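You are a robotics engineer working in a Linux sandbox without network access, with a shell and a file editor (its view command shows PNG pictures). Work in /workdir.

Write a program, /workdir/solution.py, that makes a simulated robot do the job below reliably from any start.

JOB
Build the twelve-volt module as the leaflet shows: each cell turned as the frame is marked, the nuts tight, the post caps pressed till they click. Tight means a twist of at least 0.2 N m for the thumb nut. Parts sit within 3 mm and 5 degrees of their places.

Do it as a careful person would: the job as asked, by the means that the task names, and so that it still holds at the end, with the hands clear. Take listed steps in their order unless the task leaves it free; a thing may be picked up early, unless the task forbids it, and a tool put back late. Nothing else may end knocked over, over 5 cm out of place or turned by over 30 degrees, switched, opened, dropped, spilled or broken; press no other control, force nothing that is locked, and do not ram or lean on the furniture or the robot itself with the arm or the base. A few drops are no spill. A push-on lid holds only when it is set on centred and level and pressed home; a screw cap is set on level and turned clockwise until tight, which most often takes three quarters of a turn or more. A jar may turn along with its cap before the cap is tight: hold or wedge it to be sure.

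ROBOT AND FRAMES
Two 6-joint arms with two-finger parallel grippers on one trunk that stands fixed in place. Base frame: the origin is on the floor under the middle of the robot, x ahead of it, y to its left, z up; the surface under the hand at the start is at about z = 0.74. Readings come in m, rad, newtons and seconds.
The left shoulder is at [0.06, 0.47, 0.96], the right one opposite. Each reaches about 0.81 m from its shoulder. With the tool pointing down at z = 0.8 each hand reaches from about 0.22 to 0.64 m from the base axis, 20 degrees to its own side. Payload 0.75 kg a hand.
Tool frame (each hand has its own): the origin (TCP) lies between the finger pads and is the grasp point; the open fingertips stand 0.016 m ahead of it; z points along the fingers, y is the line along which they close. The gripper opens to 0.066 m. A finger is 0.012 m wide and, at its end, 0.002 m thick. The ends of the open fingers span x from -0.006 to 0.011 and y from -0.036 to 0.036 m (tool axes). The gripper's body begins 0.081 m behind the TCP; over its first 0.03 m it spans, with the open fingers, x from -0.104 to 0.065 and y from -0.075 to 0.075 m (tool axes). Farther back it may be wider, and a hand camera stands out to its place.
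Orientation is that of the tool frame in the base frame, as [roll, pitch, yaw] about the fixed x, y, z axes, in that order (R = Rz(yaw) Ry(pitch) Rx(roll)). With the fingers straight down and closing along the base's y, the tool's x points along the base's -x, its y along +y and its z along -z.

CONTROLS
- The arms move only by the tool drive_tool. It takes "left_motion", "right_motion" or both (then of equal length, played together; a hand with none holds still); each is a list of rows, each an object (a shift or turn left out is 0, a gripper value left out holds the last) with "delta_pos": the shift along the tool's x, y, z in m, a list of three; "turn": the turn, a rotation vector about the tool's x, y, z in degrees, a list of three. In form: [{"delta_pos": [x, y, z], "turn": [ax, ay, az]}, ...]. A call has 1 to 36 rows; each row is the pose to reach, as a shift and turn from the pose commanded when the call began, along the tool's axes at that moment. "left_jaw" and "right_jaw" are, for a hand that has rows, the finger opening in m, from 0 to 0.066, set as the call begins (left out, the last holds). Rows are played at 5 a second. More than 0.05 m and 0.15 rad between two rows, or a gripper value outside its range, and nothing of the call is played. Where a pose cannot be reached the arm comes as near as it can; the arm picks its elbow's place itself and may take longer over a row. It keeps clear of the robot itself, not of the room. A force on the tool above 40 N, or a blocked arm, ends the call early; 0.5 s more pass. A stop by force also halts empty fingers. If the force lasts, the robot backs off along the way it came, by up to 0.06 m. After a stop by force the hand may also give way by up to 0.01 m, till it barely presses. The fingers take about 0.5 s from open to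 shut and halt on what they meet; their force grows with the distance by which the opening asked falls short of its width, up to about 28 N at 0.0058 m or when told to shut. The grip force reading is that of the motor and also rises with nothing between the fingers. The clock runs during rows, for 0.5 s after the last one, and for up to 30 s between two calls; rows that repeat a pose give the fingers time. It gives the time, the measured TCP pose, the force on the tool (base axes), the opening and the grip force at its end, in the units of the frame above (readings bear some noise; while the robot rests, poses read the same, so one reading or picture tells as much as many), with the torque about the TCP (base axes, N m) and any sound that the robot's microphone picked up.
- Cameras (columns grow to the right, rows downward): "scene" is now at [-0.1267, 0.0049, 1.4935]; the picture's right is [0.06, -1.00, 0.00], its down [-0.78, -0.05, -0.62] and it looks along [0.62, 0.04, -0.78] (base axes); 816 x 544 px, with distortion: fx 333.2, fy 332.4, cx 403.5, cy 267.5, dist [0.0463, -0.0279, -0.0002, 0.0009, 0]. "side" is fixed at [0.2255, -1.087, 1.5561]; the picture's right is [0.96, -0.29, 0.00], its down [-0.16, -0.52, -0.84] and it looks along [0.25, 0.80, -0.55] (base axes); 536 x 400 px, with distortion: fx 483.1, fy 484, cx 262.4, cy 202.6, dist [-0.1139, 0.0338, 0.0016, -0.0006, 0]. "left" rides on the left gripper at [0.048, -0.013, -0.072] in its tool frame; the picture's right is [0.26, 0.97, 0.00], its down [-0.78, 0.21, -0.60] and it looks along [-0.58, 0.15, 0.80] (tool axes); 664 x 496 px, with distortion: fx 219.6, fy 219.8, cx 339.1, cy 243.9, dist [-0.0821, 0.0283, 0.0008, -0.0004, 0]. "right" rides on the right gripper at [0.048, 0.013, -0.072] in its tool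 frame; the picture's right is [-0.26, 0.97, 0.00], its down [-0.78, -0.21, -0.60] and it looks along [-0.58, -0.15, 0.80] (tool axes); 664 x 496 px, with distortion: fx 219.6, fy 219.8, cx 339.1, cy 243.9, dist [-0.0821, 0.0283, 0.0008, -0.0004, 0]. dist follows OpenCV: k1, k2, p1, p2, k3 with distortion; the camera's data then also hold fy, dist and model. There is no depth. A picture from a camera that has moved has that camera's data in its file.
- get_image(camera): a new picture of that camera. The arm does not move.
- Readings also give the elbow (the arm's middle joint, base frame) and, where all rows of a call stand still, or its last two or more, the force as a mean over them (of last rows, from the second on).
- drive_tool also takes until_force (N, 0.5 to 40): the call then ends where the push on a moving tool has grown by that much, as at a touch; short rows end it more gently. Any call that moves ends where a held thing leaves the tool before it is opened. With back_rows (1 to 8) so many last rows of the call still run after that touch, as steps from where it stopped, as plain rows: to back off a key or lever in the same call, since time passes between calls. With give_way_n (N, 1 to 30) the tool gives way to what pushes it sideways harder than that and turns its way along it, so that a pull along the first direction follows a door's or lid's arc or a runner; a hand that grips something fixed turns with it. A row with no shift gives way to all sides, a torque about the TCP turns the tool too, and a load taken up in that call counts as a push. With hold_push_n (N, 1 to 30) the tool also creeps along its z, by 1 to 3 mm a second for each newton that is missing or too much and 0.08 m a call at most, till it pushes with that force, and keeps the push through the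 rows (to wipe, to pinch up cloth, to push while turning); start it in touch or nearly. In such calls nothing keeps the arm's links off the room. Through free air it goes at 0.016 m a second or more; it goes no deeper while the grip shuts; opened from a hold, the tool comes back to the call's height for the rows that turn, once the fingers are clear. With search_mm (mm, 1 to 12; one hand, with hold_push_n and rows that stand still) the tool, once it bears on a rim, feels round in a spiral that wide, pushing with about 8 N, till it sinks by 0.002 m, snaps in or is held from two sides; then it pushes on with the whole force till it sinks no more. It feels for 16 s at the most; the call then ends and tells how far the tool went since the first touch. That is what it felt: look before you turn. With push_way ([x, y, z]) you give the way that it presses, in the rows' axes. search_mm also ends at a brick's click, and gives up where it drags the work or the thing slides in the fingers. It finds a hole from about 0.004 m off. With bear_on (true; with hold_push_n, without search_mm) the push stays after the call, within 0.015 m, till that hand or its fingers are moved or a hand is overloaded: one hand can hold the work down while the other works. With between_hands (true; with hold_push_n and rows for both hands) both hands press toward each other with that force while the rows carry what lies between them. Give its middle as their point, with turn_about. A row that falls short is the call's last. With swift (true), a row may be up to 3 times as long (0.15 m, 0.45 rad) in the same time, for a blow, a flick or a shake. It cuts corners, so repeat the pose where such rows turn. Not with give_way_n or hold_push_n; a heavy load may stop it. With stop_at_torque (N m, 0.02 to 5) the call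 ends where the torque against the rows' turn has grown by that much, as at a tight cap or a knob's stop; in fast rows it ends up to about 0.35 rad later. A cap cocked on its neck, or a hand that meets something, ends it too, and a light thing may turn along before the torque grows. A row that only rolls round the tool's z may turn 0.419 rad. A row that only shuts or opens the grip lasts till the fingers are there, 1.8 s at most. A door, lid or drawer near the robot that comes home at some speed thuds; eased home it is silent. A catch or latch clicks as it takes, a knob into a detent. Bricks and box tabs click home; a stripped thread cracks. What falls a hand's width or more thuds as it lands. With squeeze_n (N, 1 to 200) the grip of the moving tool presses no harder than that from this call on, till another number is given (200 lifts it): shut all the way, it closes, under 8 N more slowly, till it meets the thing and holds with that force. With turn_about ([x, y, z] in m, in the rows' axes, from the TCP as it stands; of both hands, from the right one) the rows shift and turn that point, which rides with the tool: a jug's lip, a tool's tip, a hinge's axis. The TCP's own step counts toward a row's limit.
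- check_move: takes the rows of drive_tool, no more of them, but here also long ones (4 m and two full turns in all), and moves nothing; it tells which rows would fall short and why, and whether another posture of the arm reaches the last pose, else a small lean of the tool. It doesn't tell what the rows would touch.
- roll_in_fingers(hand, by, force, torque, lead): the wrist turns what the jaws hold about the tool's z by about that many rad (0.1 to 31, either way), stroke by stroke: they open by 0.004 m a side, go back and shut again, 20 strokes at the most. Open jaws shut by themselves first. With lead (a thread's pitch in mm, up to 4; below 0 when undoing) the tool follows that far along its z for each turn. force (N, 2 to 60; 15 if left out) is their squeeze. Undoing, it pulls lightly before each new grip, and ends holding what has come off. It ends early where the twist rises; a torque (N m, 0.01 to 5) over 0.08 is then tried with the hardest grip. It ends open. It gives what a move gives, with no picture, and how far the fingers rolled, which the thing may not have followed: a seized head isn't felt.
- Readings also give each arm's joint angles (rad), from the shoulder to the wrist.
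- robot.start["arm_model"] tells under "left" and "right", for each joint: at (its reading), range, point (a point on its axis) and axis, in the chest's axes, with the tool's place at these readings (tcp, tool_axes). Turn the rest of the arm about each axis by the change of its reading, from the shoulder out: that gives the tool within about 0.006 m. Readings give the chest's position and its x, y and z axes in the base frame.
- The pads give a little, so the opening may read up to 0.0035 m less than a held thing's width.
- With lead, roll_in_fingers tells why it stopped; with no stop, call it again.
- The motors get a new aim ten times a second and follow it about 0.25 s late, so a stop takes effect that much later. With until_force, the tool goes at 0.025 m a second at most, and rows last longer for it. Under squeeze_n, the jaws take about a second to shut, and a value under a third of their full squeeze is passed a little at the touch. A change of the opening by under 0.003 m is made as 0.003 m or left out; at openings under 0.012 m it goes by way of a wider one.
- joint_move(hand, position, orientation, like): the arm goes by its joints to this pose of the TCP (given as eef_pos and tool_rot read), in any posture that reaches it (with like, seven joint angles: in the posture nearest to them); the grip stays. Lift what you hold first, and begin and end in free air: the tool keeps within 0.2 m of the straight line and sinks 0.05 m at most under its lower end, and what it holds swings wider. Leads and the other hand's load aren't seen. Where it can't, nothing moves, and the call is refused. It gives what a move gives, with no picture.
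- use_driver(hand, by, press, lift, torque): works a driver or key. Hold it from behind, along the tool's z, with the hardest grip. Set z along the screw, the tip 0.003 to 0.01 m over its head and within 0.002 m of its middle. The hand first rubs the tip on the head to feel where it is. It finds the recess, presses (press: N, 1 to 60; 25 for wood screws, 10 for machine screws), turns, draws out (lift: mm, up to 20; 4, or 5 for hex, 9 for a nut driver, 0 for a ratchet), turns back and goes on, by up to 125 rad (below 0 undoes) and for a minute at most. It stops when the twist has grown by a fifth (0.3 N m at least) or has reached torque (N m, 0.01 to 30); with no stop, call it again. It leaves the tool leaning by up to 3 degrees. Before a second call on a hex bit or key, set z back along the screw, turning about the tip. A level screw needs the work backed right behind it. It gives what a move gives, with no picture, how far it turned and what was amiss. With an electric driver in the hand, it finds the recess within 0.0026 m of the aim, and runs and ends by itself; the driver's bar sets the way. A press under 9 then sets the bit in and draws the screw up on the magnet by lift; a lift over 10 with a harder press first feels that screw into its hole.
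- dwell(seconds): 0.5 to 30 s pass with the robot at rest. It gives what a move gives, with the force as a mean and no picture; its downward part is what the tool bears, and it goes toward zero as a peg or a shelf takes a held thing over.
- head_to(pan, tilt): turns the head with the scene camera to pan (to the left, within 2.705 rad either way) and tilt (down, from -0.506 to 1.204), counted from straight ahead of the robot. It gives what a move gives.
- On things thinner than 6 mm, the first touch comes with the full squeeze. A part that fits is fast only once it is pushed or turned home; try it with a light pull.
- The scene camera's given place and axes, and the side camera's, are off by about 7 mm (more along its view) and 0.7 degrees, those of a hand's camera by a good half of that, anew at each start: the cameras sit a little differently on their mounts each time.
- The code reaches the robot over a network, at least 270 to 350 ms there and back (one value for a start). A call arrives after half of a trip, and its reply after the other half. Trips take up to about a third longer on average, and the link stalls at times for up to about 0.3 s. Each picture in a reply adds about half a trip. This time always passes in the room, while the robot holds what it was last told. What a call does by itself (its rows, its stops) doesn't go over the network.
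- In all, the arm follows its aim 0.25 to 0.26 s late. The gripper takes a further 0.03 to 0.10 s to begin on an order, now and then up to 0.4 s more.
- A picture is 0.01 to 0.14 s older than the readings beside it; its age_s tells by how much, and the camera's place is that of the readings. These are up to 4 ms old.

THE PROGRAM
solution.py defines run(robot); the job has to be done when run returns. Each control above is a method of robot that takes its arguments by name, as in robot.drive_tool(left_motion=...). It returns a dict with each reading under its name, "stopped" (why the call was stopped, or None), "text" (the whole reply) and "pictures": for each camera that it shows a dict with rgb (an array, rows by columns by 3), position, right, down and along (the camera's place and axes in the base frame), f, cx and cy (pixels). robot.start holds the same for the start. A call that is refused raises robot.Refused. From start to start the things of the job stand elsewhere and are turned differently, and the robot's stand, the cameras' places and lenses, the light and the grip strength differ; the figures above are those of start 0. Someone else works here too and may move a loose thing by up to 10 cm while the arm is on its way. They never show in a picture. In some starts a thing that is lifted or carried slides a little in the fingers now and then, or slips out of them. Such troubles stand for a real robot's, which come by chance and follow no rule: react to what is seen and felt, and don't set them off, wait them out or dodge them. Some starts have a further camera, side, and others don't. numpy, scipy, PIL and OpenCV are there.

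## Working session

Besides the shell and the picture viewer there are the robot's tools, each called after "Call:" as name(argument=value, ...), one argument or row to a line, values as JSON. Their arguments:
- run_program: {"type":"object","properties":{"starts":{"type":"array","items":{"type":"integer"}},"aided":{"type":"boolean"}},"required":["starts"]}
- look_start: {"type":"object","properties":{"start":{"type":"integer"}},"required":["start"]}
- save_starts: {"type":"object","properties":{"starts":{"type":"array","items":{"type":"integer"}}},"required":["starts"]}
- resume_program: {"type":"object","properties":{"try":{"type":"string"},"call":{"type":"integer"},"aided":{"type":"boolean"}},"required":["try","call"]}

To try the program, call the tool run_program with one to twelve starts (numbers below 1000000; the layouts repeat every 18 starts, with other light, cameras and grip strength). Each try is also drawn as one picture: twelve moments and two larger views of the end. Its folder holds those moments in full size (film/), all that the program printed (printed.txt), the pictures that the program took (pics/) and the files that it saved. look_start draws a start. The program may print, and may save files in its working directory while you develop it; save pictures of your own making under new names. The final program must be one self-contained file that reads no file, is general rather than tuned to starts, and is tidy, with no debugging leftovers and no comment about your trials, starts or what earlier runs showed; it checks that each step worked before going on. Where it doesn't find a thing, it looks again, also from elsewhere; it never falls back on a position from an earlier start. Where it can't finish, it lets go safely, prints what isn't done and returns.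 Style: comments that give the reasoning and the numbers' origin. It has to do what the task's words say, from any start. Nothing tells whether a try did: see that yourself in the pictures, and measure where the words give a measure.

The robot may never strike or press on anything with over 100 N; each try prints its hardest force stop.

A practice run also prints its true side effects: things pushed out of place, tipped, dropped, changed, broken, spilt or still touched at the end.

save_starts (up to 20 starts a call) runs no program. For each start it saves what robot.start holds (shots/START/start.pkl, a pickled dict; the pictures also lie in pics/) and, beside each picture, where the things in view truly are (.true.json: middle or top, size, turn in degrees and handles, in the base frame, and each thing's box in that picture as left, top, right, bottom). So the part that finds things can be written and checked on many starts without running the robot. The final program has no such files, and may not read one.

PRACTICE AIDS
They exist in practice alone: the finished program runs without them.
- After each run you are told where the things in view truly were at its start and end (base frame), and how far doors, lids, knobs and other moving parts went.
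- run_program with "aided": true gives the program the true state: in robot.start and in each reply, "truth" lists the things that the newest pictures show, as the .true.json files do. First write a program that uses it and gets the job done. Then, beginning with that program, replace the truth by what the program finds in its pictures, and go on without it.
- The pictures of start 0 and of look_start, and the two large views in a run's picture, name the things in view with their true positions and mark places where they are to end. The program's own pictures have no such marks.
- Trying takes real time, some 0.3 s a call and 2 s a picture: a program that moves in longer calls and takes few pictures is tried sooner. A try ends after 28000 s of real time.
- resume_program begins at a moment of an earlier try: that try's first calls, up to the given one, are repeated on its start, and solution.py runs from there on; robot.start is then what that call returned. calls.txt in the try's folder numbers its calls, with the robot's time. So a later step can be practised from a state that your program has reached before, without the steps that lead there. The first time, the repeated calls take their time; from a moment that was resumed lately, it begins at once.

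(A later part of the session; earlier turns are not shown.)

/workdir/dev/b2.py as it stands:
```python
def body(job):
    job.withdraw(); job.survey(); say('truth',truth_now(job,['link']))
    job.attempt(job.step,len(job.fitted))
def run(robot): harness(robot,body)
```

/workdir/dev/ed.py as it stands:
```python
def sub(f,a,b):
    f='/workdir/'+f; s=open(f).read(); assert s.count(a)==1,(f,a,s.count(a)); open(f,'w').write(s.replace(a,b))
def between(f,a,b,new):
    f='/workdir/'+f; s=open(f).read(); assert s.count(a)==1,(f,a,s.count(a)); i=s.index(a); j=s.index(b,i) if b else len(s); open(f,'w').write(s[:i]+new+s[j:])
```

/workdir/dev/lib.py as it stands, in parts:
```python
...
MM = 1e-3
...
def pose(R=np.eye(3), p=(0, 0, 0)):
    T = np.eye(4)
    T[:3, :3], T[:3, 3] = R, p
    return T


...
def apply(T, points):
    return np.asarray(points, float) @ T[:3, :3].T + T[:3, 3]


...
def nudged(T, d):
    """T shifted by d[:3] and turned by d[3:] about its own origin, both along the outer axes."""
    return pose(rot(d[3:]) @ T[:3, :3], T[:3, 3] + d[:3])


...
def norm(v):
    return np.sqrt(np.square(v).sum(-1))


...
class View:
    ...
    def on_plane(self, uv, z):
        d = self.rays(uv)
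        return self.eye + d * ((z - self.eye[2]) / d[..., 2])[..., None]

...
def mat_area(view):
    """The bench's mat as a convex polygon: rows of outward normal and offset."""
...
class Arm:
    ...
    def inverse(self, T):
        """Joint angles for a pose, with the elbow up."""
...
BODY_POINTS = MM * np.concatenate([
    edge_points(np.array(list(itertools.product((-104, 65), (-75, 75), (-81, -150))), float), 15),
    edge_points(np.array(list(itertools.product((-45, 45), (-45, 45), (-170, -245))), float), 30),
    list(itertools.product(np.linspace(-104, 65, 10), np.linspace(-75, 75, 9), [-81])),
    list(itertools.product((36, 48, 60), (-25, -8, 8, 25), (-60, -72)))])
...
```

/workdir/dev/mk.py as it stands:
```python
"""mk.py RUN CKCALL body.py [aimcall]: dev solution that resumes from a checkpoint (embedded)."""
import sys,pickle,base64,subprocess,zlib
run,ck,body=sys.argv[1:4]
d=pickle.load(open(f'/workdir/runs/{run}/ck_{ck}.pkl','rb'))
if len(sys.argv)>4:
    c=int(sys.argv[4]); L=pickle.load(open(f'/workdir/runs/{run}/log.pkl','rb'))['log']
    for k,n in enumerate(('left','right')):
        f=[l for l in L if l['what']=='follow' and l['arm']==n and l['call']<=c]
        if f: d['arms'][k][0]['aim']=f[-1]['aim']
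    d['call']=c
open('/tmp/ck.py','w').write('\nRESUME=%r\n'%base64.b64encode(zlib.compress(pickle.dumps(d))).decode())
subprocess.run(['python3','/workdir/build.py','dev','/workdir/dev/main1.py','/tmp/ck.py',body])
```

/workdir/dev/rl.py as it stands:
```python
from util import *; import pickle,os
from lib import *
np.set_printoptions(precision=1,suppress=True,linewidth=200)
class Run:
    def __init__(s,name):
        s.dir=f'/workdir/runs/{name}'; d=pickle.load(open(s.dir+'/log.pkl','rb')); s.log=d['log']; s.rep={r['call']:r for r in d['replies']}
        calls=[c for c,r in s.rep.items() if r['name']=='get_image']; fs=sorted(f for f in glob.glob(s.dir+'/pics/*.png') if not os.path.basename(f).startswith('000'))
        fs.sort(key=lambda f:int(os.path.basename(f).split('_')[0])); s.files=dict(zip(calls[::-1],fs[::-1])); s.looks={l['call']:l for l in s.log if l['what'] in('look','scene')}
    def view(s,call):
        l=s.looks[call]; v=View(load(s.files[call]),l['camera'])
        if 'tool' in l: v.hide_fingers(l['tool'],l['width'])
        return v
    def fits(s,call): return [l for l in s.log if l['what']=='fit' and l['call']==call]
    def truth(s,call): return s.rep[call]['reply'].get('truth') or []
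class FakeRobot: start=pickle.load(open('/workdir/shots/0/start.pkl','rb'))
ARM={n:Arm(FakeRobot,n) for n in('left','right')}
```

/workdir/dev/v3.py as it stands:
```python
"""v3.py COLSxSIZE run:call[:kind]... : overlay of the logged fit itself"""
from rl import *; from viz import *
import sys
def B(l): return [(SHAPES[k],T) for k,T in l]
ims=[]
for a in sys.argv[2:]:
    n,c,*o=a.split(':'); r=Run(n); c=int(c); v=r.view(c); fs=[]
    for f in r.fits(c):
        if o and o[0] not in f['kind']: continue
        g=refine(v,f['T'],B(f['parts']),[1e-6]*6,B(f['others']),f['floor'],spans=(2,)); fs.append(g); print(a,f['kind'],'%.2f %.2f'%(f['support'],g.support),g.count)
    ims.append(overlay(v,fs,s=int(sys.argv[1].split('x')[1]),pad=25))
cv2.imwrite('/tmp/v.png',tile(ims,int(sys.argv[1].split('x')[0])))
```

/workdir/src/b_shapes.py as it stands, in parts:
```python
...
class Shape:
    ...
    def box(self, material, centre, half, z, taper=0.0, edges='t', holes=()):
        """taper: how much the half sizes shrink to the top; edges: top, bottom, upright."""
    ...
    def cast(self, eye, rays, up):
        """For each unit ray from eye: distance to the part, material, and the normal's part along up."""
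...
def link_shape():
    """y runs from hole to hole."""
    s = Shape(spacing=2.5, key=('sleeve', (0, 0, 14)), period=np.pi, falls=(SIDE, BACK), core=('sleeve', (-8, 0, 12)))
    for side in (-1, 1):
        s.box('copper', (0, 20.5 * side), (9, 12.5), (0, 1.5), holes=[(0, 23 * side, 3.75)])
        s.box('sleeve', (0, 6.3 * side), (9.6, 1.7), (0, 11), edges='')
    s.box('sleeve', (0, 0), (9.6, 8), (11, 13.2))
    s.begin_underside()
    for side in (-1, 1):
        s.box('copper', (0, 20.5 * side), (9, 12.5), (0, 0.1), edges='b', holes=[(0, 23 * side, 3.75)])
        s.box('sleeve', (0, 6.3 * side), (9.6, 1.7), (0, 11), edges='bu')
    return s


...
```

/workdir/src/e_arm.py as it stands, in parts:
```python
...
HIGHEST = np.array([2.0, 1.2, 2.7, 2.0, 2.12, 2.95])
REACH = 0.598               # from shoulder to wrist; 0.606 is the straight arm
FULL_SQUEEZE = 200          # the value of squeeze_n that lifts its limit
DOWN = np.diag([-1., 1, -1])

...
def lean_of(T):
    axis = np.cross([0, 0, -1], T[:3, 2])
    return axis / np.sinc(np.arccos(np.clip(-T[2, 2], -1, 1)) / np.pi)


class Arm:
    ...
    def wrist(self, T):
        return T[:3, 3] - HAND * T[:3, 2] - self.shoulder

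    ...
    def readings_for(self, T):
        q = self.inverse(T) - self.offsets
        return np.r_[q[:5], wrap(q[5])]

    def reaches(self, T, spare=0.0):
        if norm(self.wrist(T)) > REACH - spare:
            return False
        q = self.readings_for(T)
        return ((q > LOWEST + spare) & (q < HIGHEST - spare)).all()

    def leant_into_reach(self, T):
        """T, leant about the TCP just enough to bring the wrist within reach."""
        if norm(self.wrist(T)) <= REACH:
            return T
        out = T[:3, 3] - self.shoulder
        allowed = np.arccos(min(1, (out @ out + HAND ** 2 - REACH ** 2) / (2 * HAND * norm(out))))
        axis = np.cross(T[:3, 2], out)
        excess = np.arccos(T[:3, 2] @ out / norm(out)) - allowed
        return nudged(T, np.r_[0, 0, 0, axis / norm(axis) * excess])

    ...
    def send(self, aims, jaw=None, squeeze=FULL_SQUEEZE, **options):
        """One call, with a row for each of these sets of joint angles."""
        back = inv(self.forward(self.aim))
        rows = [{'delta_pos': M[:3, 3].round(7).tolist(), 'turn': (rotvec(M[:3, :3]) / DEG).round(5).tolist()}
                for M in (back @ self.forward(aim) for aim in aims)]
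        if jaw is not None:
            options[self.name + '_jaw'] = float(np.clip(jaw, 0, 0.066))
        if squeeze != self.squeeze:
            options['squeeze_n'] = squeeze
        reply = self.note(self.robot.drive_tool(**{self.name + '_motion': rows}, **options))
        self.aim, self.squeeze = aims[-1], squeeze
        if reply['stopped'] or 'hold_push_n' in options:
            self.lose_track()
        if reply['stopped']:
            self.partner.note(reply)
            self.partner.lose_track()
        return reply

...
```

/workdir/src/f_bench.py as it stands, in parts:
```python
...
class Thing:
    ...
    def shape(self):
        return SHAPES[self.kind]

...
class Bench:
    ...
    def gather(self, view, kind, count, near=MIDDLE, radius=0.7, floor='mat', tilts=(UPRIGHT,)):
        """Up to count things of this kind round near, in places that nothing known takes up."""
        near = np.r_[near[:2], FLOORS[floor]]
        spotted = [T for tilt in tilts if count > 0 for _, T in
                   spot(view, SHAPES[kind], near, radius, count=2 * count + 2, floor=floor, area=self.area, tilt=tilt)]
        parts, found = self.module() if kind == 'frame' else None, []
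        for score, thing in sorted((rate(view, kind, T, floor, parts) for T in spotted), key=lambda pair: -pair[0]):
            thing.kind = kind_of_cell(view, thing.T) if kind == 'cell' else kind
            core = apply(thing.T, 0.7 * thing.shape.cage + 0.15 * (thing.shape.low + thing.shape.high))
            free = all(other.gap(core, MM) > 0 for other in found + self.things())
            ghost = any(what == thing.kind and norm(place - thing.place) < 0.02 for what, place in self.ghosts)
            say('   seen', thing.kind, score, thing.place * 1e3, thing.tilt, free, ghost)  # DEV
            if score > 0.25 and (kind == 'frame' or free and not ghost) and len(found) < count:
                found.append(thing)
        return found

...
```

View /tmp/v.png

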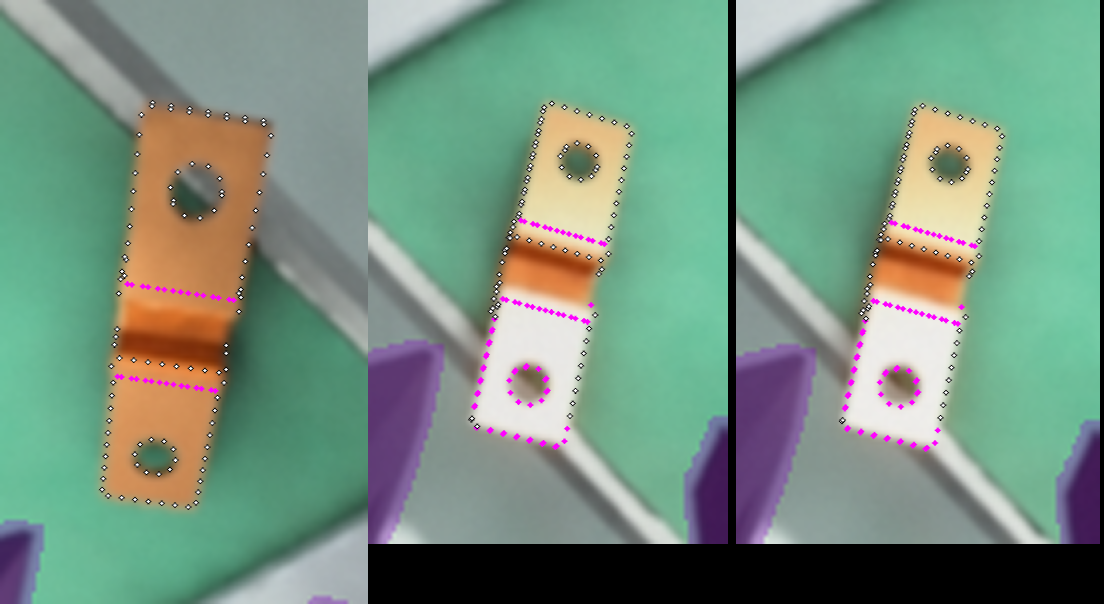

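View /workdir/runs/030_start10/film.png

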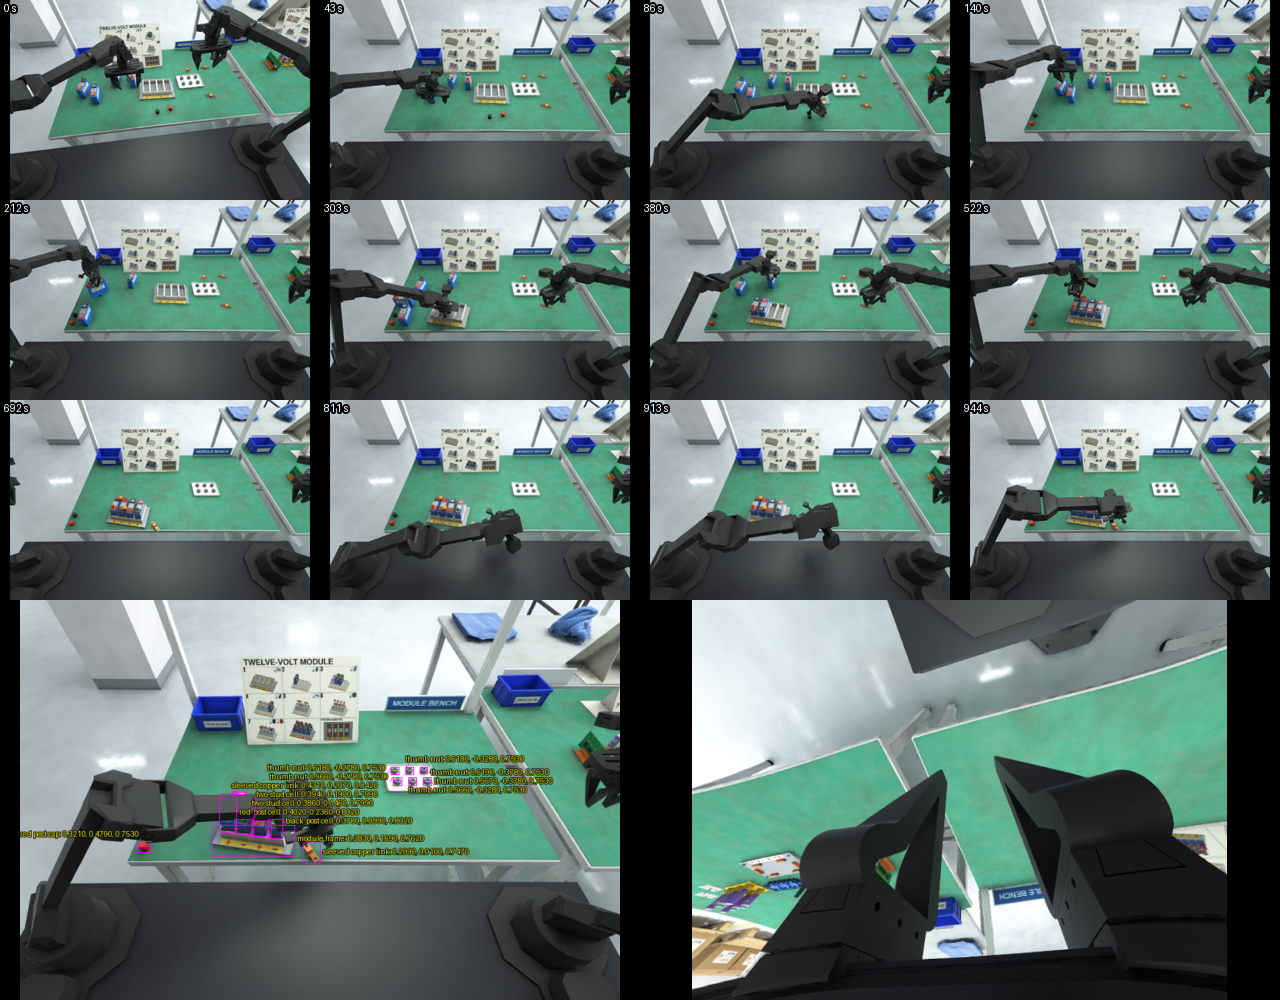

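```bash
cd /workdir/dev; grep -c "out of reach" ../runs/02[345]_*/say.txt | grep -v ":0"; grep -h "out of reach" ../runs/02[345]_*/say.txt | cut -c1-200 | head; cat > a.py <<'E'
from rl import *
r=Run('030_start10'); v=r.view(336); print(r.files[336])
g=v.rgb.astype(float).mean(2)
for u in (250,400,550):
    col=g[330:460,u]; k=330+np.argmax(np.convolve(col<90,np.ones(25),'valid')==25)
    print(u,k,[ (z,v.on_plane(np.array([u,k-.5]),z)[:2]*1e3) for z in(.78,.8,.833)])
print(mat_area(v)[np.argmin(mat_area(v)[:,0])])
for c in (349,351,355,370,372,400,402):
    p=r.rep[c]['reply']; T=pose(Rotation.from_euler('xyz',p['left_tool_rot']).as_matrix(),p['left_eef_pos']); P=apply(T,BODY_POINTS)
    print(c,T[:3,3]*1e3,[(x,(P[P[:,0]<x,2].min()*1e3).round()) for x in(.14,.16,.18,.2,.22) if (P[:,0]<x).any()], [k for k in p if k not in('text',) and not k.startswith(('left_','right_'))])
E
python3 a.py
```

```text
../runs/025_start28/say.txt:2
[731 1464.5] TEXT drive_tool left hand out of reach, approached as far as the arm can: row 1 (row 1: the arm can't take that pose from this posture; short by 0.006 m and 0.017 rad)
[732 1465.6] TEXT drive_tool left hand out of reach, approached as far as the arm can: row 1 (row 1: the arm can't take that pose from this posture; short by 0.02 m and 0.035 rad)
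/workdir/runs/030_start10/pics/382_scene.png
250 384 [(0.78, array([204.9, 273.3])), (0.8, array([195.9, 265.6])), (0.833, array([181. , 252.8]))]
400 330 [(0.78, array([316.4,  -2.5])), (0.8, array([304.2,  -2.5])), (0.833, array([284.1,  -2.5]))]
550 383 [(0.78, array([ 201.8, -277.9])), (0.8, array([ 192.9, -270.2])), (0.833, array([ 178.1, -257.4]))]
[-1.   0.   0.3]
349 [259.1 -18.3 828.1] [(0.14, np.float64(820.0)), (0.16, np.float64(818.0)), (0.18, np.float64(817.0)), (0.2, np.float64(816.0)), (0.22, np.float64(816.0))] ['stopped', 'time', 'left hand out of reach, approached as far as the arm can', "left joints allow a turn about the tool's z of", 'chest position', 'chest axes', 'head pan, tilt', 'stops so far', 'truth', 'pictures']
351 [256.7 -22.4 832.2] [(0.14, np.float64(825.0)), (0.16, np.float64(824.0)), (0.18, np.float64(822.0)), (0.2, np.float64(821.0)), (0.22, np.float64(821.0))] ['stopped', 'time', 'left hand out of reach, approached as far as the arm can', "left joints allow a turn about the tool's z of", 'chest position', 'chest axes', 'head pan, tilt', 'stops so far', 'truth', 'pictures']
355 [254.1 -22.4 825.2] [(0.14, np.float64(818.0)), (0.16, np.float64(815.0)), (0.18, np.float64(813.0)), (0.2, np.float64(813.0)), (0.22, np.float64(813.0))] ['stopped', 'time', "left joints allow a turn about the tool's z of", 'chest position', 'chest axes', 'head pan, tilt', 'stops so far', 'truth', 'pictures']
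370 [258.9 -19.  828.6] [(0.14, np.float64(821.0)), (0.16, np.float64(819.0)), (0.18, np.float64(817.0)), (0.2, np.float64(817.0)), (0.22, np.float64(817.0))] ['stopped', 'time', 'left hand out of reach, approached as far as the arm can', "left joints allow a turn about the tool's z of", 'chest position', 'chest axes', 'head pan, tilt', 'stops so far', 'truth', 'pictures']
372 [253.2 -20.1 828.6] [(0.14, np.float64(820.0)), (0.16, np.float64(819.0)), (0.18, np.float64(817.0)), (0.2, np.float64(817.0)), (0.22, np.float64(817.0))] ['stopped', 'time', 'left hand out of reach, approached as far as the arm can', "left joints allow a turn about the tool's z of", 'chest position', 'chest axes', 'head pan, tilt', 'stops so far', 'truth', 'pictures']
400 [256.9 -18.7 828.7] [(0.14, np.float64(821.0)), (0.16, np.float64(820.0)), (0.18, np.float64(818.0)), (0.2, np.float64(817.0)), (0.22, np.float64(817.0))] ['stopped', 'time', 'left hand out of reach, approached as far as the arm can', "left joints allow a turn about the tool's z of", 'chest position', 'chest axes', 'head pan, tilt', 'stops so far', 'truth', 'pictures']
402 [253.6 -20.1 830.2] [(0.14, np.float64(823.0)), (0.16, np.float64(821.0)), (0.18, np.float64(819.0)), (0.2, np.float64(819.0)), (0.22, np.float64(819.0))] ['stopped', 'time', 'left hand out of reach, approached as far as the arm can', "left joints allow a turn about the tool's z of", 'chest position', 'chest axes', 'head pan, tilt', 'stops so far', 'truth', 'pictures']
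```

```bash
cd /workdir/dev; python3 - <<'E'
from ed import *
A='src/e_arm.py'
sub(A,"DOWN = np.diag","""DECK = (0.215, 0.83)        # the front and top of the robot's own deck, with the room that it keeps
BODY_CORNERS = MM * np.array(list(itertools.product((-104, 65), (-75, 75), [-81])))
DOWN = np.diag""")
sub(A,"""        if norm(self.wrist(T)) > REACH - spare:
            return False
        q = self""","""        x, _, z = apply(T, BODY_CORNERS).T
        # Below the deck's top, the hand also needs room to come in at a slant.
        if norm(self.wrist(T)) > REACH - spare or ((z < DECK[1]) & (x < DECK[0] + 0.45 * (DECK[1] - z))).any():
            return False
        q = self""")
sub(A,"""        self.aim, self.squeeze = aims[-1], squeeze
""","""        self.aim, self.squeeze = aims[-1], squeeze
        if 'out of reach' in reply['text']:
            reply['stopped'] = reply['stopped'] or 'a row was out of reach'
""")
B='src/b_shapes.py'
sub(B,"""        s.box('copper', (0, 20.5 * side), (9, 12.5), (0, 1.5), holes=[(0, 23 * side, 3.75)])
        s.box('sleeve', (0, 6.3 * side), (9.6, 1.7), (0, 11), edges='')""","""        s.box('copper', (0, 20.5 * side), (9, 12.5), (0, 1.5), holes=[(0, 23 * side, 3.75)])
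        s.box('sleeve', (0, 6.3 * side), (9.6, 1.7), (0.2, 11), edges='')""")
sub(B,"""        s.box('copper', (0, 20.5 * side), (9, 12.5), (0, 0.1), edges='b', holes=[(0, 23 * side, 3.75)])
        s.box('sleeve', (0, 6.3 * side), (9.6, 1.7), (0, 11), edges='bu')""","""        s.box('copper', (0, 18.8 * side), (9, 14.2), (0, 0.1), edges='b', holes=[(0, 23 * side, 3.75)])
        s.box('sleeve', (0, 6.3 * side), (9.6, 1.7), (0.2, 11), edges='u')""")
F='src/f_bench.py'
sub(F,"""            ghost = any(""","""            # A part on the module also looks like one on the mat behind it.
            sight = apply(thing.T, (0, 0, thing.shape.high[2])) - view.eye
            free &= cast([(part.shape, part.T) for part in self.fitted], view.eye, sight[None] / norm(sight))[0][0] > norm(sight)
            ghost = any(""")
E
cd ..; python3 build.py; cd dev; python3 t8.py 030_start10:346 030_start10:348 | grep -E "\->|direct|0, 180"; python3 mk.py 024_start10 327 /workdir/dev/b2.py
```

```text
[  0    0.0]    direct link 0.611 95 [-2.8 -0.9  3.3 -1.5  2.6  8.1]
[  0    0.0]    spot 0.030 0.820 0.955 111 (0, 180, 0) [-9.5 -5.3 12.6]
[  0    0.0]    spot 0.030 0.396 0.491 110 (0, 180, 0) [ 1.3  1.7 14.9]
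-> 0.954954954954955 [302.4   7.9 752.6] 65.46876779116599 0.8s
[  0    0.0]    direct link 0.636 140 [ 0.1 -1.2  1.7 -0.2 -0.2 -0.5]
[  0    0.0]    spot 0.030 0.400 0.631 141 (0, 180, 0) [ 0.1 -1.2  1.7]
[  0    0.0]    spot 0.030 0.271 0.528 144 (0, 180, 0) [24.1 13.5  2.3]
[  0    0.0]    spot 0.140 0.400 0.631 141 (0, 180, 0) [ 0.1 -1.2  1.7]
[  0    0.0]    spot 0.140 0.068 0.121 140 (0, 180, 0) [10.4  4.8 -0.3]
-> 0.6357142857142857 [302.6   6.7 754. ] -74.83248111665579 1.1s
```

Call:
resume_program(
  try="024_start10",
  call=327,
  aided=true,
)

```text
start 10: the program ran to its end; ended at 767 s after 50 calls; force stops 0; side effects: none; picture: runs/031_start10/film.png
truly, at the start (base frame, m): module frame middle [0.539, -0.091, 0.762], turned -93.0 degrees; red-post cell middle [0.629, 0.061, 0.793], turned -92.0 degrees; two-stud cell middle [0.646, 0.172, 0.79], turned 77.0 degrees; two-stud cell middle [0.52, 0.291, 0.79], turned -89.0 degrees; black-post cell middle [0.579, 0.37, 0.793], turned -103.0 degrees; sleeved copper link middle [0.719, -0.481, 0.747], turned -104.0 degrees; sleeved copper link middle [0.71, -0.342, 0.747], turned -63.0 degrees; sleeved copper link middle [0.446, -0.429, 0.747], turned -110.0 degrees; thumb nut middle [0.566, -0.278, 0.753], turned -90.0 degrees; thumb nut middle [0.566, -0.328, 0.753], turned -90.0 degrees; thumb nut middle [0.567, -0.378, 0.753], turned -90.0 degrees; thumb nut middle [0.618, -0.278, 0.753], turned -90.0 degrees; thumb nut middle [0.618, -0.328, 0.753], turned -90.0 degrees; thumb nut middle [0.619, -0.378, 0.753], turned -90.0 degrees; red post cap middle [0.376, -0.154, 0.753], turned -93.0 degrees; black post cap middle [0.364, -0.073, 0.753], turned -119.0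 degrees
truly, at the end (base frame, m): module frame middle [0.383, 0.169, 0.762], turned -100.0 degrees; red-post cell middle [0.402, 0.236, 0.802], turned -100.0 degrees; two-stud cell middle [0.386, 0.146, 0.799], turned -100.0 degrees; two-stud cell middle [0.394, 0.19, 0.799], turned 80.0 degrees; black-post cell middle [0.378, 0.099, 0.802], turned 80.0 degrees; sleeved copper link middle [0.334, 0.424, 0.747], turned -150.0 degrees; sleeved copper link middle [0.36, 0.173, 0.842], turned -100.0 degrees; sleeved copper link middle [0.431, 0.207, 0.842], turned 80.0 degrees; thumb nut middle [0.566, -0.278, 0.753], turned -90.0 degrees; thumb nut middle [0.566, -0.328, 0.753], turned -90.0 degrees; thumb nut middle [0.567, -0.378, 0.753], turned -90.0 degrees; thumb nut middle [0.618, -0.278, 0.753], turned -90.0 degrees; thumb nut middle [0.618, -0.328, 0.753], turned -90.0 degrees; thumb nut middle [0.619, -0.378, 0.753], turned -90.0 degrees; red post cap middle [0.321, 0.479, 0.753], turned 87.0 degrees; black post cap middle [0.377, 0.483, 0.753], turned -10.0 degrees
FAILED Setback('the left arm stopped: a row was out of reach') 766.3 377
```

```bash
cd /workdir/runs/031_start10; grep -vE "seen (cell|nut|red|black|tray|frame)|   spot" say.txt | cut -c1-220 | head -90
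```

```text
[336  691.4]    seen link 0.356 [515.61 233.05 740.  ] (0, 0, 0) False False
[336  691.4]    seen link 0.283 [313.08  11.95 740.  ] (0, 0, 0) True False
[336  691.4]    seen link 0.223 [513.  220.6 740. ] (0, 0, 0) False False
[336  691.4]    seen link 0.215 [331.28  23.79 740.  ] (0, 0, 0) False False
[336  691.4] truth [('sleeved c', [0.299, 0.01, 0.747], 33.0, 180), ('sleeved c', [0.36, 0.173, 0.842], -100.0, 0), ('sleeved c', [0.431, 0.207, 0.842], 80.0, 0)]
[336  691.4] take link [313.08  11.95 740.  ]
[338  701.4]    direct link 0.441 102 [-1.42  0.18  5.35 -0.58 -0.29 -0.42]
[338  701.4] SETBACK Moved('the link is not what or not as it seemed')
[338  701.4] CHECKPOINT setback 6
[338  701.4] carry link left 250 [302.58   6.5  751.66] -> [340.  420.  753.2]
[340  704.1]    direct link 0.965 141 [ 0.15  0.06  0.45 -0.14 -0.04 -0.13]
[342  706.4]    direct link 0.964 137 [-0.43  0.03 -0.29  0.06 -0.11  0.12]
[343  708.4]    at grasp link [ 1.14 -0.48  0.68  0.16  0.16  0.13]
[344  709.9]    shut 0.018 32.900
[346  717.6]    held link 0.942 86 [ 0.68  0.1  -0.63 -0.13 -0.2   0.22]
[347  720.1]    set down link [-0.04 -1.08  1.19  0.1   0.22  0.11]
[349  723.4] carry link left 80 [339.96 418.92 753.2 ] -> [340.   420.   771.01]
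[351  726.7]    direct link 0.957 140 [-0.24 -0.72  1.16  0.01 -0.05 -0.26]
[353  728.9]    direct link 0.942 137 [-0.41  0.08 -0.48  0.06 -0.01  0.07]
[354  731.0]    at grasp link [ 2.08 -0.76 -0.07  0.22 -0.16  0.04]
[355  732.5]    shut 0.018 33.300
[357  738.8]    held link 0.564 117 [ 1.54  0.48 -1.99 -0.65  4.31  0.94]
[358  741.6]    set down link [-1.32  0.38 -0.94  0.09  0.15 -0.02]
[361  746.3] TEXT drive_tool left hand out of reach, approached as far as the arm can: row 3 (row 3: joint 5 at its end (1 is at the shoulder); short by 0.018 m and 0.0 rad)
[361  746.3] SETBACK Setback('the left arm stopped: a row was out of reach')
[361  746.3] CHECKPOINT setback 6
[364  749.9] TEXT drive_tool left hand out of reach, approached as far as the arm can: row 1 (row 1: joint 5 at its end (1 is at the shoulder); short by 0.02 m and 0.017 rad)
[364  749.9] SETBACK Setback('the left arm stopped: a row was out of reach')
[364  749.9] CHECKPOINT setback 6
[367  753.7] TEXT drive_tool left hand out of reach, approached as far as the arm can: row 1 (row 1: joint 5 at its end (1 is at the shoulder); short by 0.017 m and 0.0 rad)
[367  753.7] SETBACK Setback('the left arm stopped: a row was out of reach')
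[367  753.7] CHECKPOINT setback 6
[370  757.4] TEXT drive_tool left hand out of reach, approached as far as the arm can: row 1 (row 1: joint 5 at its end (1 is at the shoulder); short by 0.014 m and 0.0 rad)
[370  757.4] SETBACK Setback('the left arm stopped: a row was out of reach')
[370  757.4] CHECKPOINT setback 6
[373  761.2] TEXT drive_tool left hand out of reach, approached as far as the arm can: row 2 (row 2: joint 5 at its end (1 is at the shoulder); short by 0.016 m and 0.0 rad)
[373  761.2] SETBACK Setback('the left arm stopped: a row was out of reach')
[373  761.2] CHECKPOINT setback 6
[374  762.5] TEXT drive_tool left hand out of reach, approached as far as the arm can: row 2 (row 2: joint 5 at its end (1 is at the shoulder); short by 0.039 m and 0.0 rad)
[374  762.5] SETBACK Setback('the left arm stopped: a row was out of reach')
[374  762.5] CHECKPOINT setback 6
[375  763.8] TEXT drive_tool left hand out of reach, approached as far as the arm can: row 2 (row 2: joint 5 at its end (1 is at the shoulder); short by 0.038 m and 0.0 rad)
[375  763.8] SETBACK Setback('the left arm stopped: a row was out of reach')
[375  763.8] CHECKPOINT setback 6
[376  765.1] TEXT drive_tool left hand out of reach, approached as far as the arm can: row 2 (row 2: joint 5 at its end (1 is at the shoulder); short by 0.028 m and 0.0 rad)
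[376  765.1] SETBACK Setback('the left arm stopped: a row was out of reach')
[376  765.1] CHECKPOINT setback 6
[377  766.3] TEXT drive_tool left hand out of reach, approached as far as the arm can: row 2 (row 2: joint 5 at its end (1 is at the shoulder); short by 0.025 m and 0.0 rad)
[377  766.3] SETBACK Setback('the left arm stopped: a row was out of reach')
[377  766.3] CHECKPOINT setback 6
[377  766.3] Traceback (most recent call last):
  File "solution.py", line 2283, in harness
    body(job); print('ended well at',CLOCK[0],CALLS[0])
    ~~~~^^^^^
  File "solution.py", line 2291, in body
    job.attempt(job.step,len(job.fitted))
    ~~~~~~~~~~~^^^^^^^^^^^^^^^^^^^^^^^^^^
  File "solution.py", line 2232, in attempt
    raise Setback(str(setback))
<run_path>.Setback: the left arm stopped: a row was out of reach
```

```bash
cd /workdir/dev; cat > a.py <<'E'
from rl import *
np.set_printoptions(precision=2)
r=Run('031_start10'); a=ARM['left']
for c in range(353,366):
    p=r.rep[c]['reply']
    if 'left_eef_pos' in p:
        T=pose(Rotation.from_euler('xyz',p['left_tool_rot']).as_matrix(),p['left_eef_pos']); print(c,r.rep[c]['name'],T[:3,3],T[:3,2],a.inverse(T),p['left_joint angles'],p['left_elbow'])
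print([(t['centre'],t['tilt']) for t in r.truth(357) if 'link' in t['name']])
print({k:[(j['at'],j['range']) for j in v['joints']] for k,v in FakeRobot.start['arm_model'].items() if k=='left'})
E
python3 a.py; python3 v3.py 1x3 031_start10:357
```

```text
354 drive_tool [0.37 0.42 0.76] [-0.66  0.03 -0.75] [-0.12  0.74  1.69 -0.05  1.43 -0.03] [0.122, 0.742, 0.0, 1.688, 0.047, 1.431, 0.035] [0.3048, 0.4399, 1.1409]
355 drive_tool [0.37 0.42 0.76] [-0.66  0.03 -0.75] [-0.12  0.74  1.69 -0.05  1.43 -0.03] [0.122, 0.742, 0.0, 1.688, 0.049, 1.429, 0.031] [0.3048, 0.4399, 1.1409]
356 drive_tool [0.35 0.43 0.82] [-0.84 -0.44 -0.33] [ 0.11  0.84  1.59 -0.37  1.9   2.91] [-0.112, 0.84, 0.0, 1.593, 0.375, 1.901, -2.915] [0.3219, 0.4989, 1.1161]
358 drive_tool [0.35 0.43 0.8 ] [-0.86 -0.45 -0.25] [ 0.11  0.95  1.52 -0.38  1.94  2.91] [-0.113, 0.948, 0.0, 1.527, 0.379, 1.939, -2.911] [0.3372, 0.5011, 1.0868]
359 drive_tool [0.35 0.43 0.8 ] [-0.86 -0.45 -0.25] [ 0.12  0.96  1.52 -0.38  1.94  2.91] [-0.115, 0.956, 0.0, 1.522, 0.38, 1.939, -2.911] [0.338, 0.502, 1.0838]
360 drive_tool [0.37 0.44 0.83] [-0.86 -0.45 -0.24] [ 0.13  0.94  1.43 -0.38  2.05  2.87] [-0.129, 0.934, 0.0, 1.433, 0.384, 2.051, -2.871] [0.3341, 0.5061, 1.09]
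361 drive_tool [0.37 0.44 0.91] [-0.86 -0.45 -0.25] [ 0.13  0.74  1.47 -0.42  2.19  2.8 ] [-0.133, 0.742, 0.0, 1.468, 0.419, 2.189, -2.796] [0.304, 0.5029, 1.141]
362 drive_tool [0.37 0.44 0.91] [-0.86 -0.45 -0.25] [ 0.13  0.74  1.47 -0.42  2.19  2.79] [-0.134, 0.738, 0.0, 1.471, 0.424, 2.19, -2.793] [0.304, 0.5029, 1.142]
363 drive_tool [0.37 0.44 0.91] [-0.86 -0.45 -0.25] [ 0.13  0.74  1.47 -0.42  2.19  2.79] [-0.134, 0.737, 0.0, 1.471, 0.424, 2.19, -2.794] [0.304, 0.5029, 1.142]
364 drive_tool [0.37 0.44 0.91] [-0.86 -0.45 -0.25] [ 0.13  0.74  1.47 -0.42  2.19  2.79] [-0.134, 0.737, 0.0, 1.471, 0.424, 2.19, -2.794] [0.303, 0.5029, 1.1419]
365 drive_tool [0.37 0.44 0.92] [-0.85 -0.45 -0.26] [ 0.14  0.73  1.47 -0.43  2.19  2.79] [-0.134, 0.73, 0.0, 1.471, 0.424, 2.19, -2.787] [0.3021, 0.5029, 1.144]
[([0.328, 0.42, 0.793], 70), ([0.36, 0.173, 0.842], 0), ([0.431, 0.207, 0.842], 0)]
031_start10:357 link 0.56 0.56 117Traceback (most recent call last):
  File "/workdir/dev/a.py", line 9, in <module>
    print({k:[(j['at'],j['range']) for j in v['joints']] for k,v in FakeRobot.start['arm_model'].items() if k=='left'})
                                            ~^^^^^^^^^^
KeyError: 'joints'
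```

View /workdir/runs/031_start10/film.png

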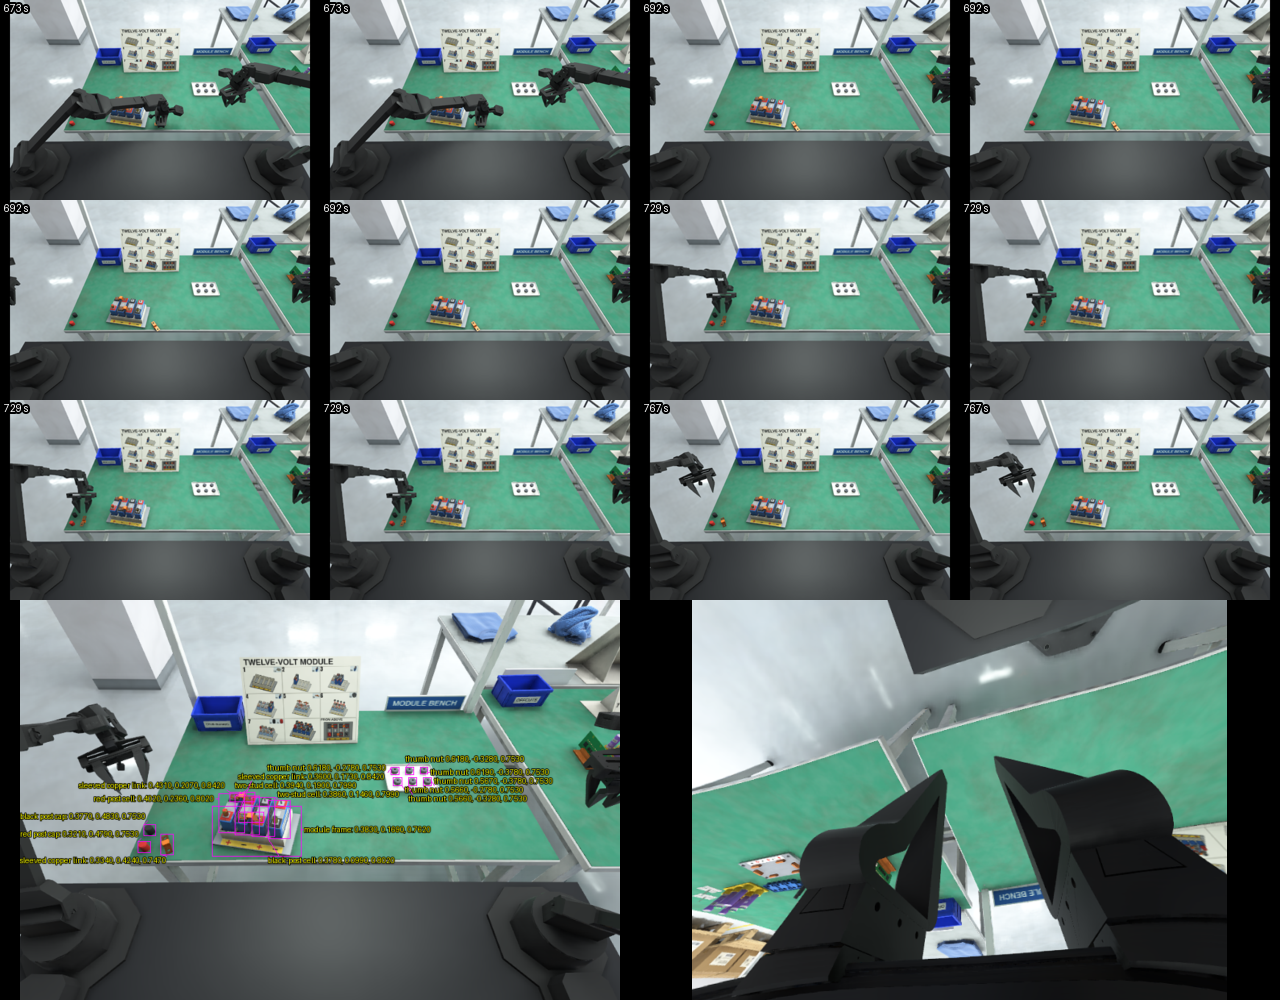

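```bash
cd /workdir/dev; python3 - <<'E'
from ed import *
A='src/e_arm.py'
sub(A,'''        """T, leant about the TCP just enough to bring the wrist within reach."""
''','''        """T, leant about the TCP just enough to keep the wrist within its bend and its reach."""
        while T[2, 2] > -0.99 and self.readings_for(T)[4] > HIGHEST[4]:
            T = nudged(T, np.r_[0, 0, 0, -0.03 * lean_of(T)])
''')
E
python3 mk.py 024_start10 327 /workdir/dev/b2.py
```

```text
(no output)
```

Call:
resume_program(
  try="024_start10",
  call=327,
  aided=true,
)

```text
start 10: the program ran to its end; ended at 780 s after 53 calls; force stops 0; side effects: none; picture: runs/032_start10/film.png
truly, at the start (base frame, m): module frame middle [0.539, -0.091, 0.762], turned -93.0 degrees; red-post cell middle [0.629, 0.061, 0.793], turned -92.0 degrees; two-stud cell middle [0.646, 0.172, 0.79], turned 77.0 degrees; two-stud cell middle [0.52, 0.291, 0.79], turned -89.0 degrees; black-post cell middle [0.579, 0.37, 0.793], turned -103.0 degrees; sleeved copper link middle [0.719, -0.481, 0.747], turned -104.0 degrees; sleeved copper link middle [0.71, -0.342, 0.747], turned -63.0 degrees; sleeved copper link middle [0.446, -0.429, 0.747], turned -110.0 degrees; thumb nut middle [0.566, -0.278, 0.753], turned -90.0 degrees; thumb nut middle [0.566, -0.328, 0.753], turned -90.0 degrees; thumb nut middle [0.567, -0.378, 0.753], turned -90.0 degrees; thumb nut middle [0.618, -0.278, 0.753], turned -90.0 degrees; thumb nut middle [0.618, -0.328, 0.753], turned -90.0 degrees; thumb nut middle [0.619, -0.378, 0.753], turned -90.0 degrees; red post cap middle [0.376, -0.154, 0.753], turned -93.0 degrees; black post cap middle [0.364, -0.073, 0.753], turned -119.0 degrees
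truly, at the end (base frame, m): module frame middle [0.383, 0.169, 0.762], turned -100.0 degrees; red-post cell middle [0.402, 0.236, 0.802], turned -100.0 degrees; two-stud cell middle [0.387, 0.146, 0.799], turned -100.0 degrees; two-stud cell middle [0.394, 0.19, 0.799], turned 80.0 degrees; black-post cell middle [0.378, 0.099, 0.802], turned 80.0 degrees; sleeved copper link middle [0.415, 0.116, 0.842], turned 80.0 degrees; sleeved copper link middle [0.36, 0.173, 0.842], turned -100.0 degrees; sleeved copper link middle [0.431, 0.207, 0.842], turned 80.0 degrees; thumb nut middle [0.566, -0.278, 0.753], turned -90.0 degrees; thumb nut middle [0.566, -0.328, 0.753], turned -90.0 degrees; thumb nut middle [0.567, -0.378, 0.753], turned -90.0 degrees; thumb nut middle [0.618, -0.278, 0.753], turned -90.0 degrees; thumb nut middle [0.618, -0.328, 0.753], turned -90.0 degrees; thumb nut middle [0.619, -0.378, 0.753], turned -90.0 degrees; red post cap middle [0.321, 0.479, 0.753], turned 87.0 degrees; black post cap middle [0.377, 0.483, 0.753], turned -10.0 degrees
ended well at 779.5 380
```

```bash
cd /workdir/runs/032_start10; grep -vE "seen (cell|nut|red|black|tray|frame)|   spot" say.txt | cut -c1-220 | sed -n 16,60p; cd ../025_start7; grep -E "^\[8[5-9]" say.txt | cut -c1-200 | head -60; ls | grep "ck_[89]"
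```

```text
[347  720.4]    set down link [-0.24 -1.03  1.02  0.1  -0.13  0.14]
[349  723.5] carry link left 80 [339.76 418.97 753.2 ] -> [340.   420.   771.01]
[351  726.8]    direct link 0.957 140 [-0.25 -0.69  0.9   0.02 -0.04 -0.33]
[353  729.1]    direct link 0.934 137 [-0.35 -0.04 -0.16  0.05 -0.04  0.06]
[354  731.1]    at grasp link [ 2.05 -0.79  0.18  0.13 -0.19  0.16]
[355  732.7]    shut 0.017 33.100
[357  739.0]    held link 0.593 118 [ 0.62  0.45 -0.33 -0.25  0.16  1.16]
[358  741.7]    set down link [-1.09  1.53 -0.27  0.07 -0.13  0.07]
[363  750.5]    seen link 0.836 [335.12 419.84 740.  ] (0, 0, 0) True False
[363  750.5]    seen link 0.377 [515.69 232.82 740.  ] (0, 0, 0) False False
[363  750.5]    seen link 0.189 [349.75 427.45 740.  ] (0, 0, 0) False False
[363  750.5]    seen link 0.149 [318.96 414.22 740.  ] (0, 0, 0) False False
[363  750.5] take link [335.12 419.84 740.  ]
[365  756.5]    direct link 0.980 102 [-0.62  0.47  1.77  0.32  0.01  0.52]
[367  758.5]    direct link 0.939 99 [-0.13 -0.2  -0.08  0.32 -0.01 -0.  ]
[369  761.8]    at grasp link [-0.04  1.09  0.33  0.07  0.05  0.2 ]
[370  763.3]    shut 0.018 32.900
[372  769.2]    direct frame 0.704 476 [ 0.68 -1.62 -0.62 -0.24  0.04  0.39]
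[372  769.2]    held link 0.792 72 [-0.51 -0.05 -0.51  0.34  0.28 -0.18]
[372  769.2]    focus 0.819 215 [-0.22  0.62  0.26]
[372  769.2]    line up [-1.52 -0.47 22.98  0.71  0.28 -0.13]
[374  771.6]    direct frame 0.676 395 [ 0.21  0.05 -0.37  0.62 -0.09 -0.36]
[374  771.6]    held link 0.817 71 [-0.07  0.02  0.34 -0.15 -0.67 -0.05]
[374  771.6]    focus 0.773 194 [0.01 0.96 0.8 ]
[374  771.6]    line up [-0.19  0.71 -0.32 -1.11 -0.09 -0.04]
[374  771.6] CHECKPOINT lined 6
[375  773.8]    in 7.992 [-7.9, 8.8, 0.9] 0.018
[376  775.5]    down 1.672 [4.5, -3.5, 17.8] 0.018
[377  775.5]    held link 0.785 65 [ 0.11 -0.1  -0.8  -0.14  0.76  0.2 ]
[377  775.5]    seated link [ 1.2  -0.75  2.45] 0.951
[380  779.5]    direct frame 0.641 569 [ 0.4  -0.76 -0.26 -0.05  0.25 -0.37]
[380  779.5]    focus 0.836 232 [-0.33  0.69  0.32]
[380  779.5]    inspect link 0.830 88 [ 0.73 -0.92  2.4   0.53 -0.6  -0.31] 0.714
[851 1713.4]    direct red cap 0.921 76 [ 0.05  0.05 -0.33 -0.18  0.28  0.01]
[852 1715.3]    at grasp red cap [ 1.18 -0.03  0.12  0.24 -0.31 -0.41]
[853 1716.8]    shut 0.022 32.700
[855 1721.4]    direct frame 0.785 534 [ 0.29  0.09  0.94  0.3  -0.15  0.38]
[855 1721.4]    held red cap 0.875 40 [-0.57 -0.07  1.37  0.3   1.03 -0.01]
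[855 1721.4]    focus 0.693 127 [-0.22  0.4  -0.03]
[855 1721.4]    line up [-0.02 -0.27 20.86  0.79  0.11 -0.27]
[857 1723.6]    direct frame 0.777 524 [ 0.64 -0.18  0.3   0.1  -0.1   0.25]
[857 1723.6]    held red cap 0.925 40 [-0.07  0.    0.16 -0.11  0.11  0.  ]
[857 1723.6]    focus 0.673 107 [-0.3   0.43 -0.37]
[857 1723.6]    line up [-0.68 -0.33  0.58  0.12  0.23 -0.33]
[857 1723.6] CHECKPOINT lined 13
[858 1725.9]    in 14.401 [1.8, -2.1, 4.5] 0.022
[859 1727.5]    down 0.711 [0.8, -2.2, 18.6] 0.022
[860 1727.5]    held red cap 0.800 40 [ 0.29  0.01 -0.4  -0.1   0.39  0.  ]
[860 1727.5]    seated red cap [0.44 0.34 0.22] 0.324
[863 1731.4]    direct frame 0.806 717 [ 0.61 -0.5  -0.12  0.08 -0.03  0.31]
[863 1731.4]    learn left [ 0.    0.    0.87  0.31 -0.39  0.  ] 2.665
[863 1731.4]    focus 0.657 102 [-0.28  0.42 -0.32]
[863 1731.4]    inspect red cap 0.933 75 [0.11 0.43 2.57 0.17 0.54 0.  ] 0.875
[866 1740.2]    press 14 [-4.5, 3.0, 16.0] [ 0.06 -0.21  0.4 ]
[867 1744.7]    press 22 [-2.6, 2.4, 23.9] [ 0.39 -0.19  0.37]
[868 1749.1]    press 30 [-8.5, 4.7, 32.5] [ 0.78 -0.38  0.3 ]
[868 1749.1] SETBACK Setback('the red cap does not click')
[868 1749.1] CHECKPOINT setback 14
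[875 1758.0]    seen frame 0.499 [396.63 169.45 740.  ] False True
[875 1758.0]    seen frame 0.158 [854.9   10.61 740.  ] True False
[875 1758.0]    seen frame 0.139 [260.34  69.78 740.  ] False False
[875 1758.0]    seen frame 0.111 [287.88 267.52 740.  ] True False
[875 1758.0]    seen tray 1.027 [ 508.82 -216.57  739.98] True False
[875 1758.0]    seen tray 0.210 [669.58 602.7  740.  ] True False
[875 1758.0]    seen tray 0.165 [781.09 597.78 740.  ] True False
[875 1758.0]    seen tray 0.142 [ 997.56 -165.36  740.  ] True False
[875 1758.0]    seen black cap 0.684 [338.9  478.13 740.  ] True False
[875 1758.0]    seen black cap 0.325 [331.39 470.53 740.  ] False False
[875 1758.0]    seen black cap 0.260 [ 888.37 -581.58  740.  ] True False
[875 1758.0]    seen black cap 0.238 [ 879.16 -577.33  740.01] True False
[877 1764.5]    direct frame 0.799 939 [ 0.15 -0.26  1.23  0.29 -0.28  0.47]
[877 1764.5]    learn left [ 0.07  0.45  1.23  0.29 -0.28 -0.04] 2.371
[877 1764.5]    focus 0.673 104 [-0.2   0.29 -0.42]
[877 1764.5]    inspect red cap 0.895 76 [ 0.08  0.49  2.93  0.27 -0.02  0.  ] 0.889
[880 1773.0]    press 14 [-1.6, 0.8, 15.6] [ 0.33 -0.83  0.12]
[881 1777.5]    press 22 [-4.3, 3.0, 23.8] [ 0.66 -0.91  0.06]
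[882 1781.9]    press 30 [-7.2, 4.5, 32.1] [ 0.98 -0.88  0.34]
[882 1781.9] SETBACK Setback('the red cap does not click')
[882 1781.9] CHECKPOINT setback 14
[889 1790.7]    seen frame 0.512 [396.73 169.38 740.  ] False True
[889 1790.7]    seen frame 0.156 [854.89  10.75 740.  ] True False
[889 1790.7]    seen frame 0.150 [261.34  75.77 740.  ] False False
[889 1790.7]    seen frame 0.124 [285.42 253.8  740.  ] False False
[889 1790.7]    seen tray 1.027 [ 508.82 -216.58  739.98] True False
[889 1790.7]    seen tray 0.218 [670.23 602.56 740.  ] True False
[889 1790.7]    seen tray 0.169 [783.66 603.   740.  ] True False
[889 1790.7]    seen tray 0.139 [ 994.86 -164.74  740.  ] True False
[889 1790.7]    seen black cap 0.754 [338.81 478.11 740.  ] True False
[889 1790.7]    seen black cap 0.230 [ 886.07 -580.67  740.  ] True False
[889 1790.7]    seen black cap 0.203 [326.3  465.11 740.  ] False False
[889 1790.7]    seen black cap 0.189 [ 617.07 -573.36  740.  ] True False
[891 1797.4]    direct frame 0.802 918 [-0.03 -0.13  1.12  0.3  -0.25  0.43]
[891 1797.4]    learn left [ 0.17  0.26  1.13  0.29 -0.24 -0.06] 2.091
ck_847.pkl
ck_857.pkl
ck_868.pkl
ck_882.pkl
ck_896.pkl
ck_910.pkl
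ck_924.pkl
ck_938.pkl
ck_952.pkl
ck_966.pkl
ck_980.pkl
ck_994.pkl
```

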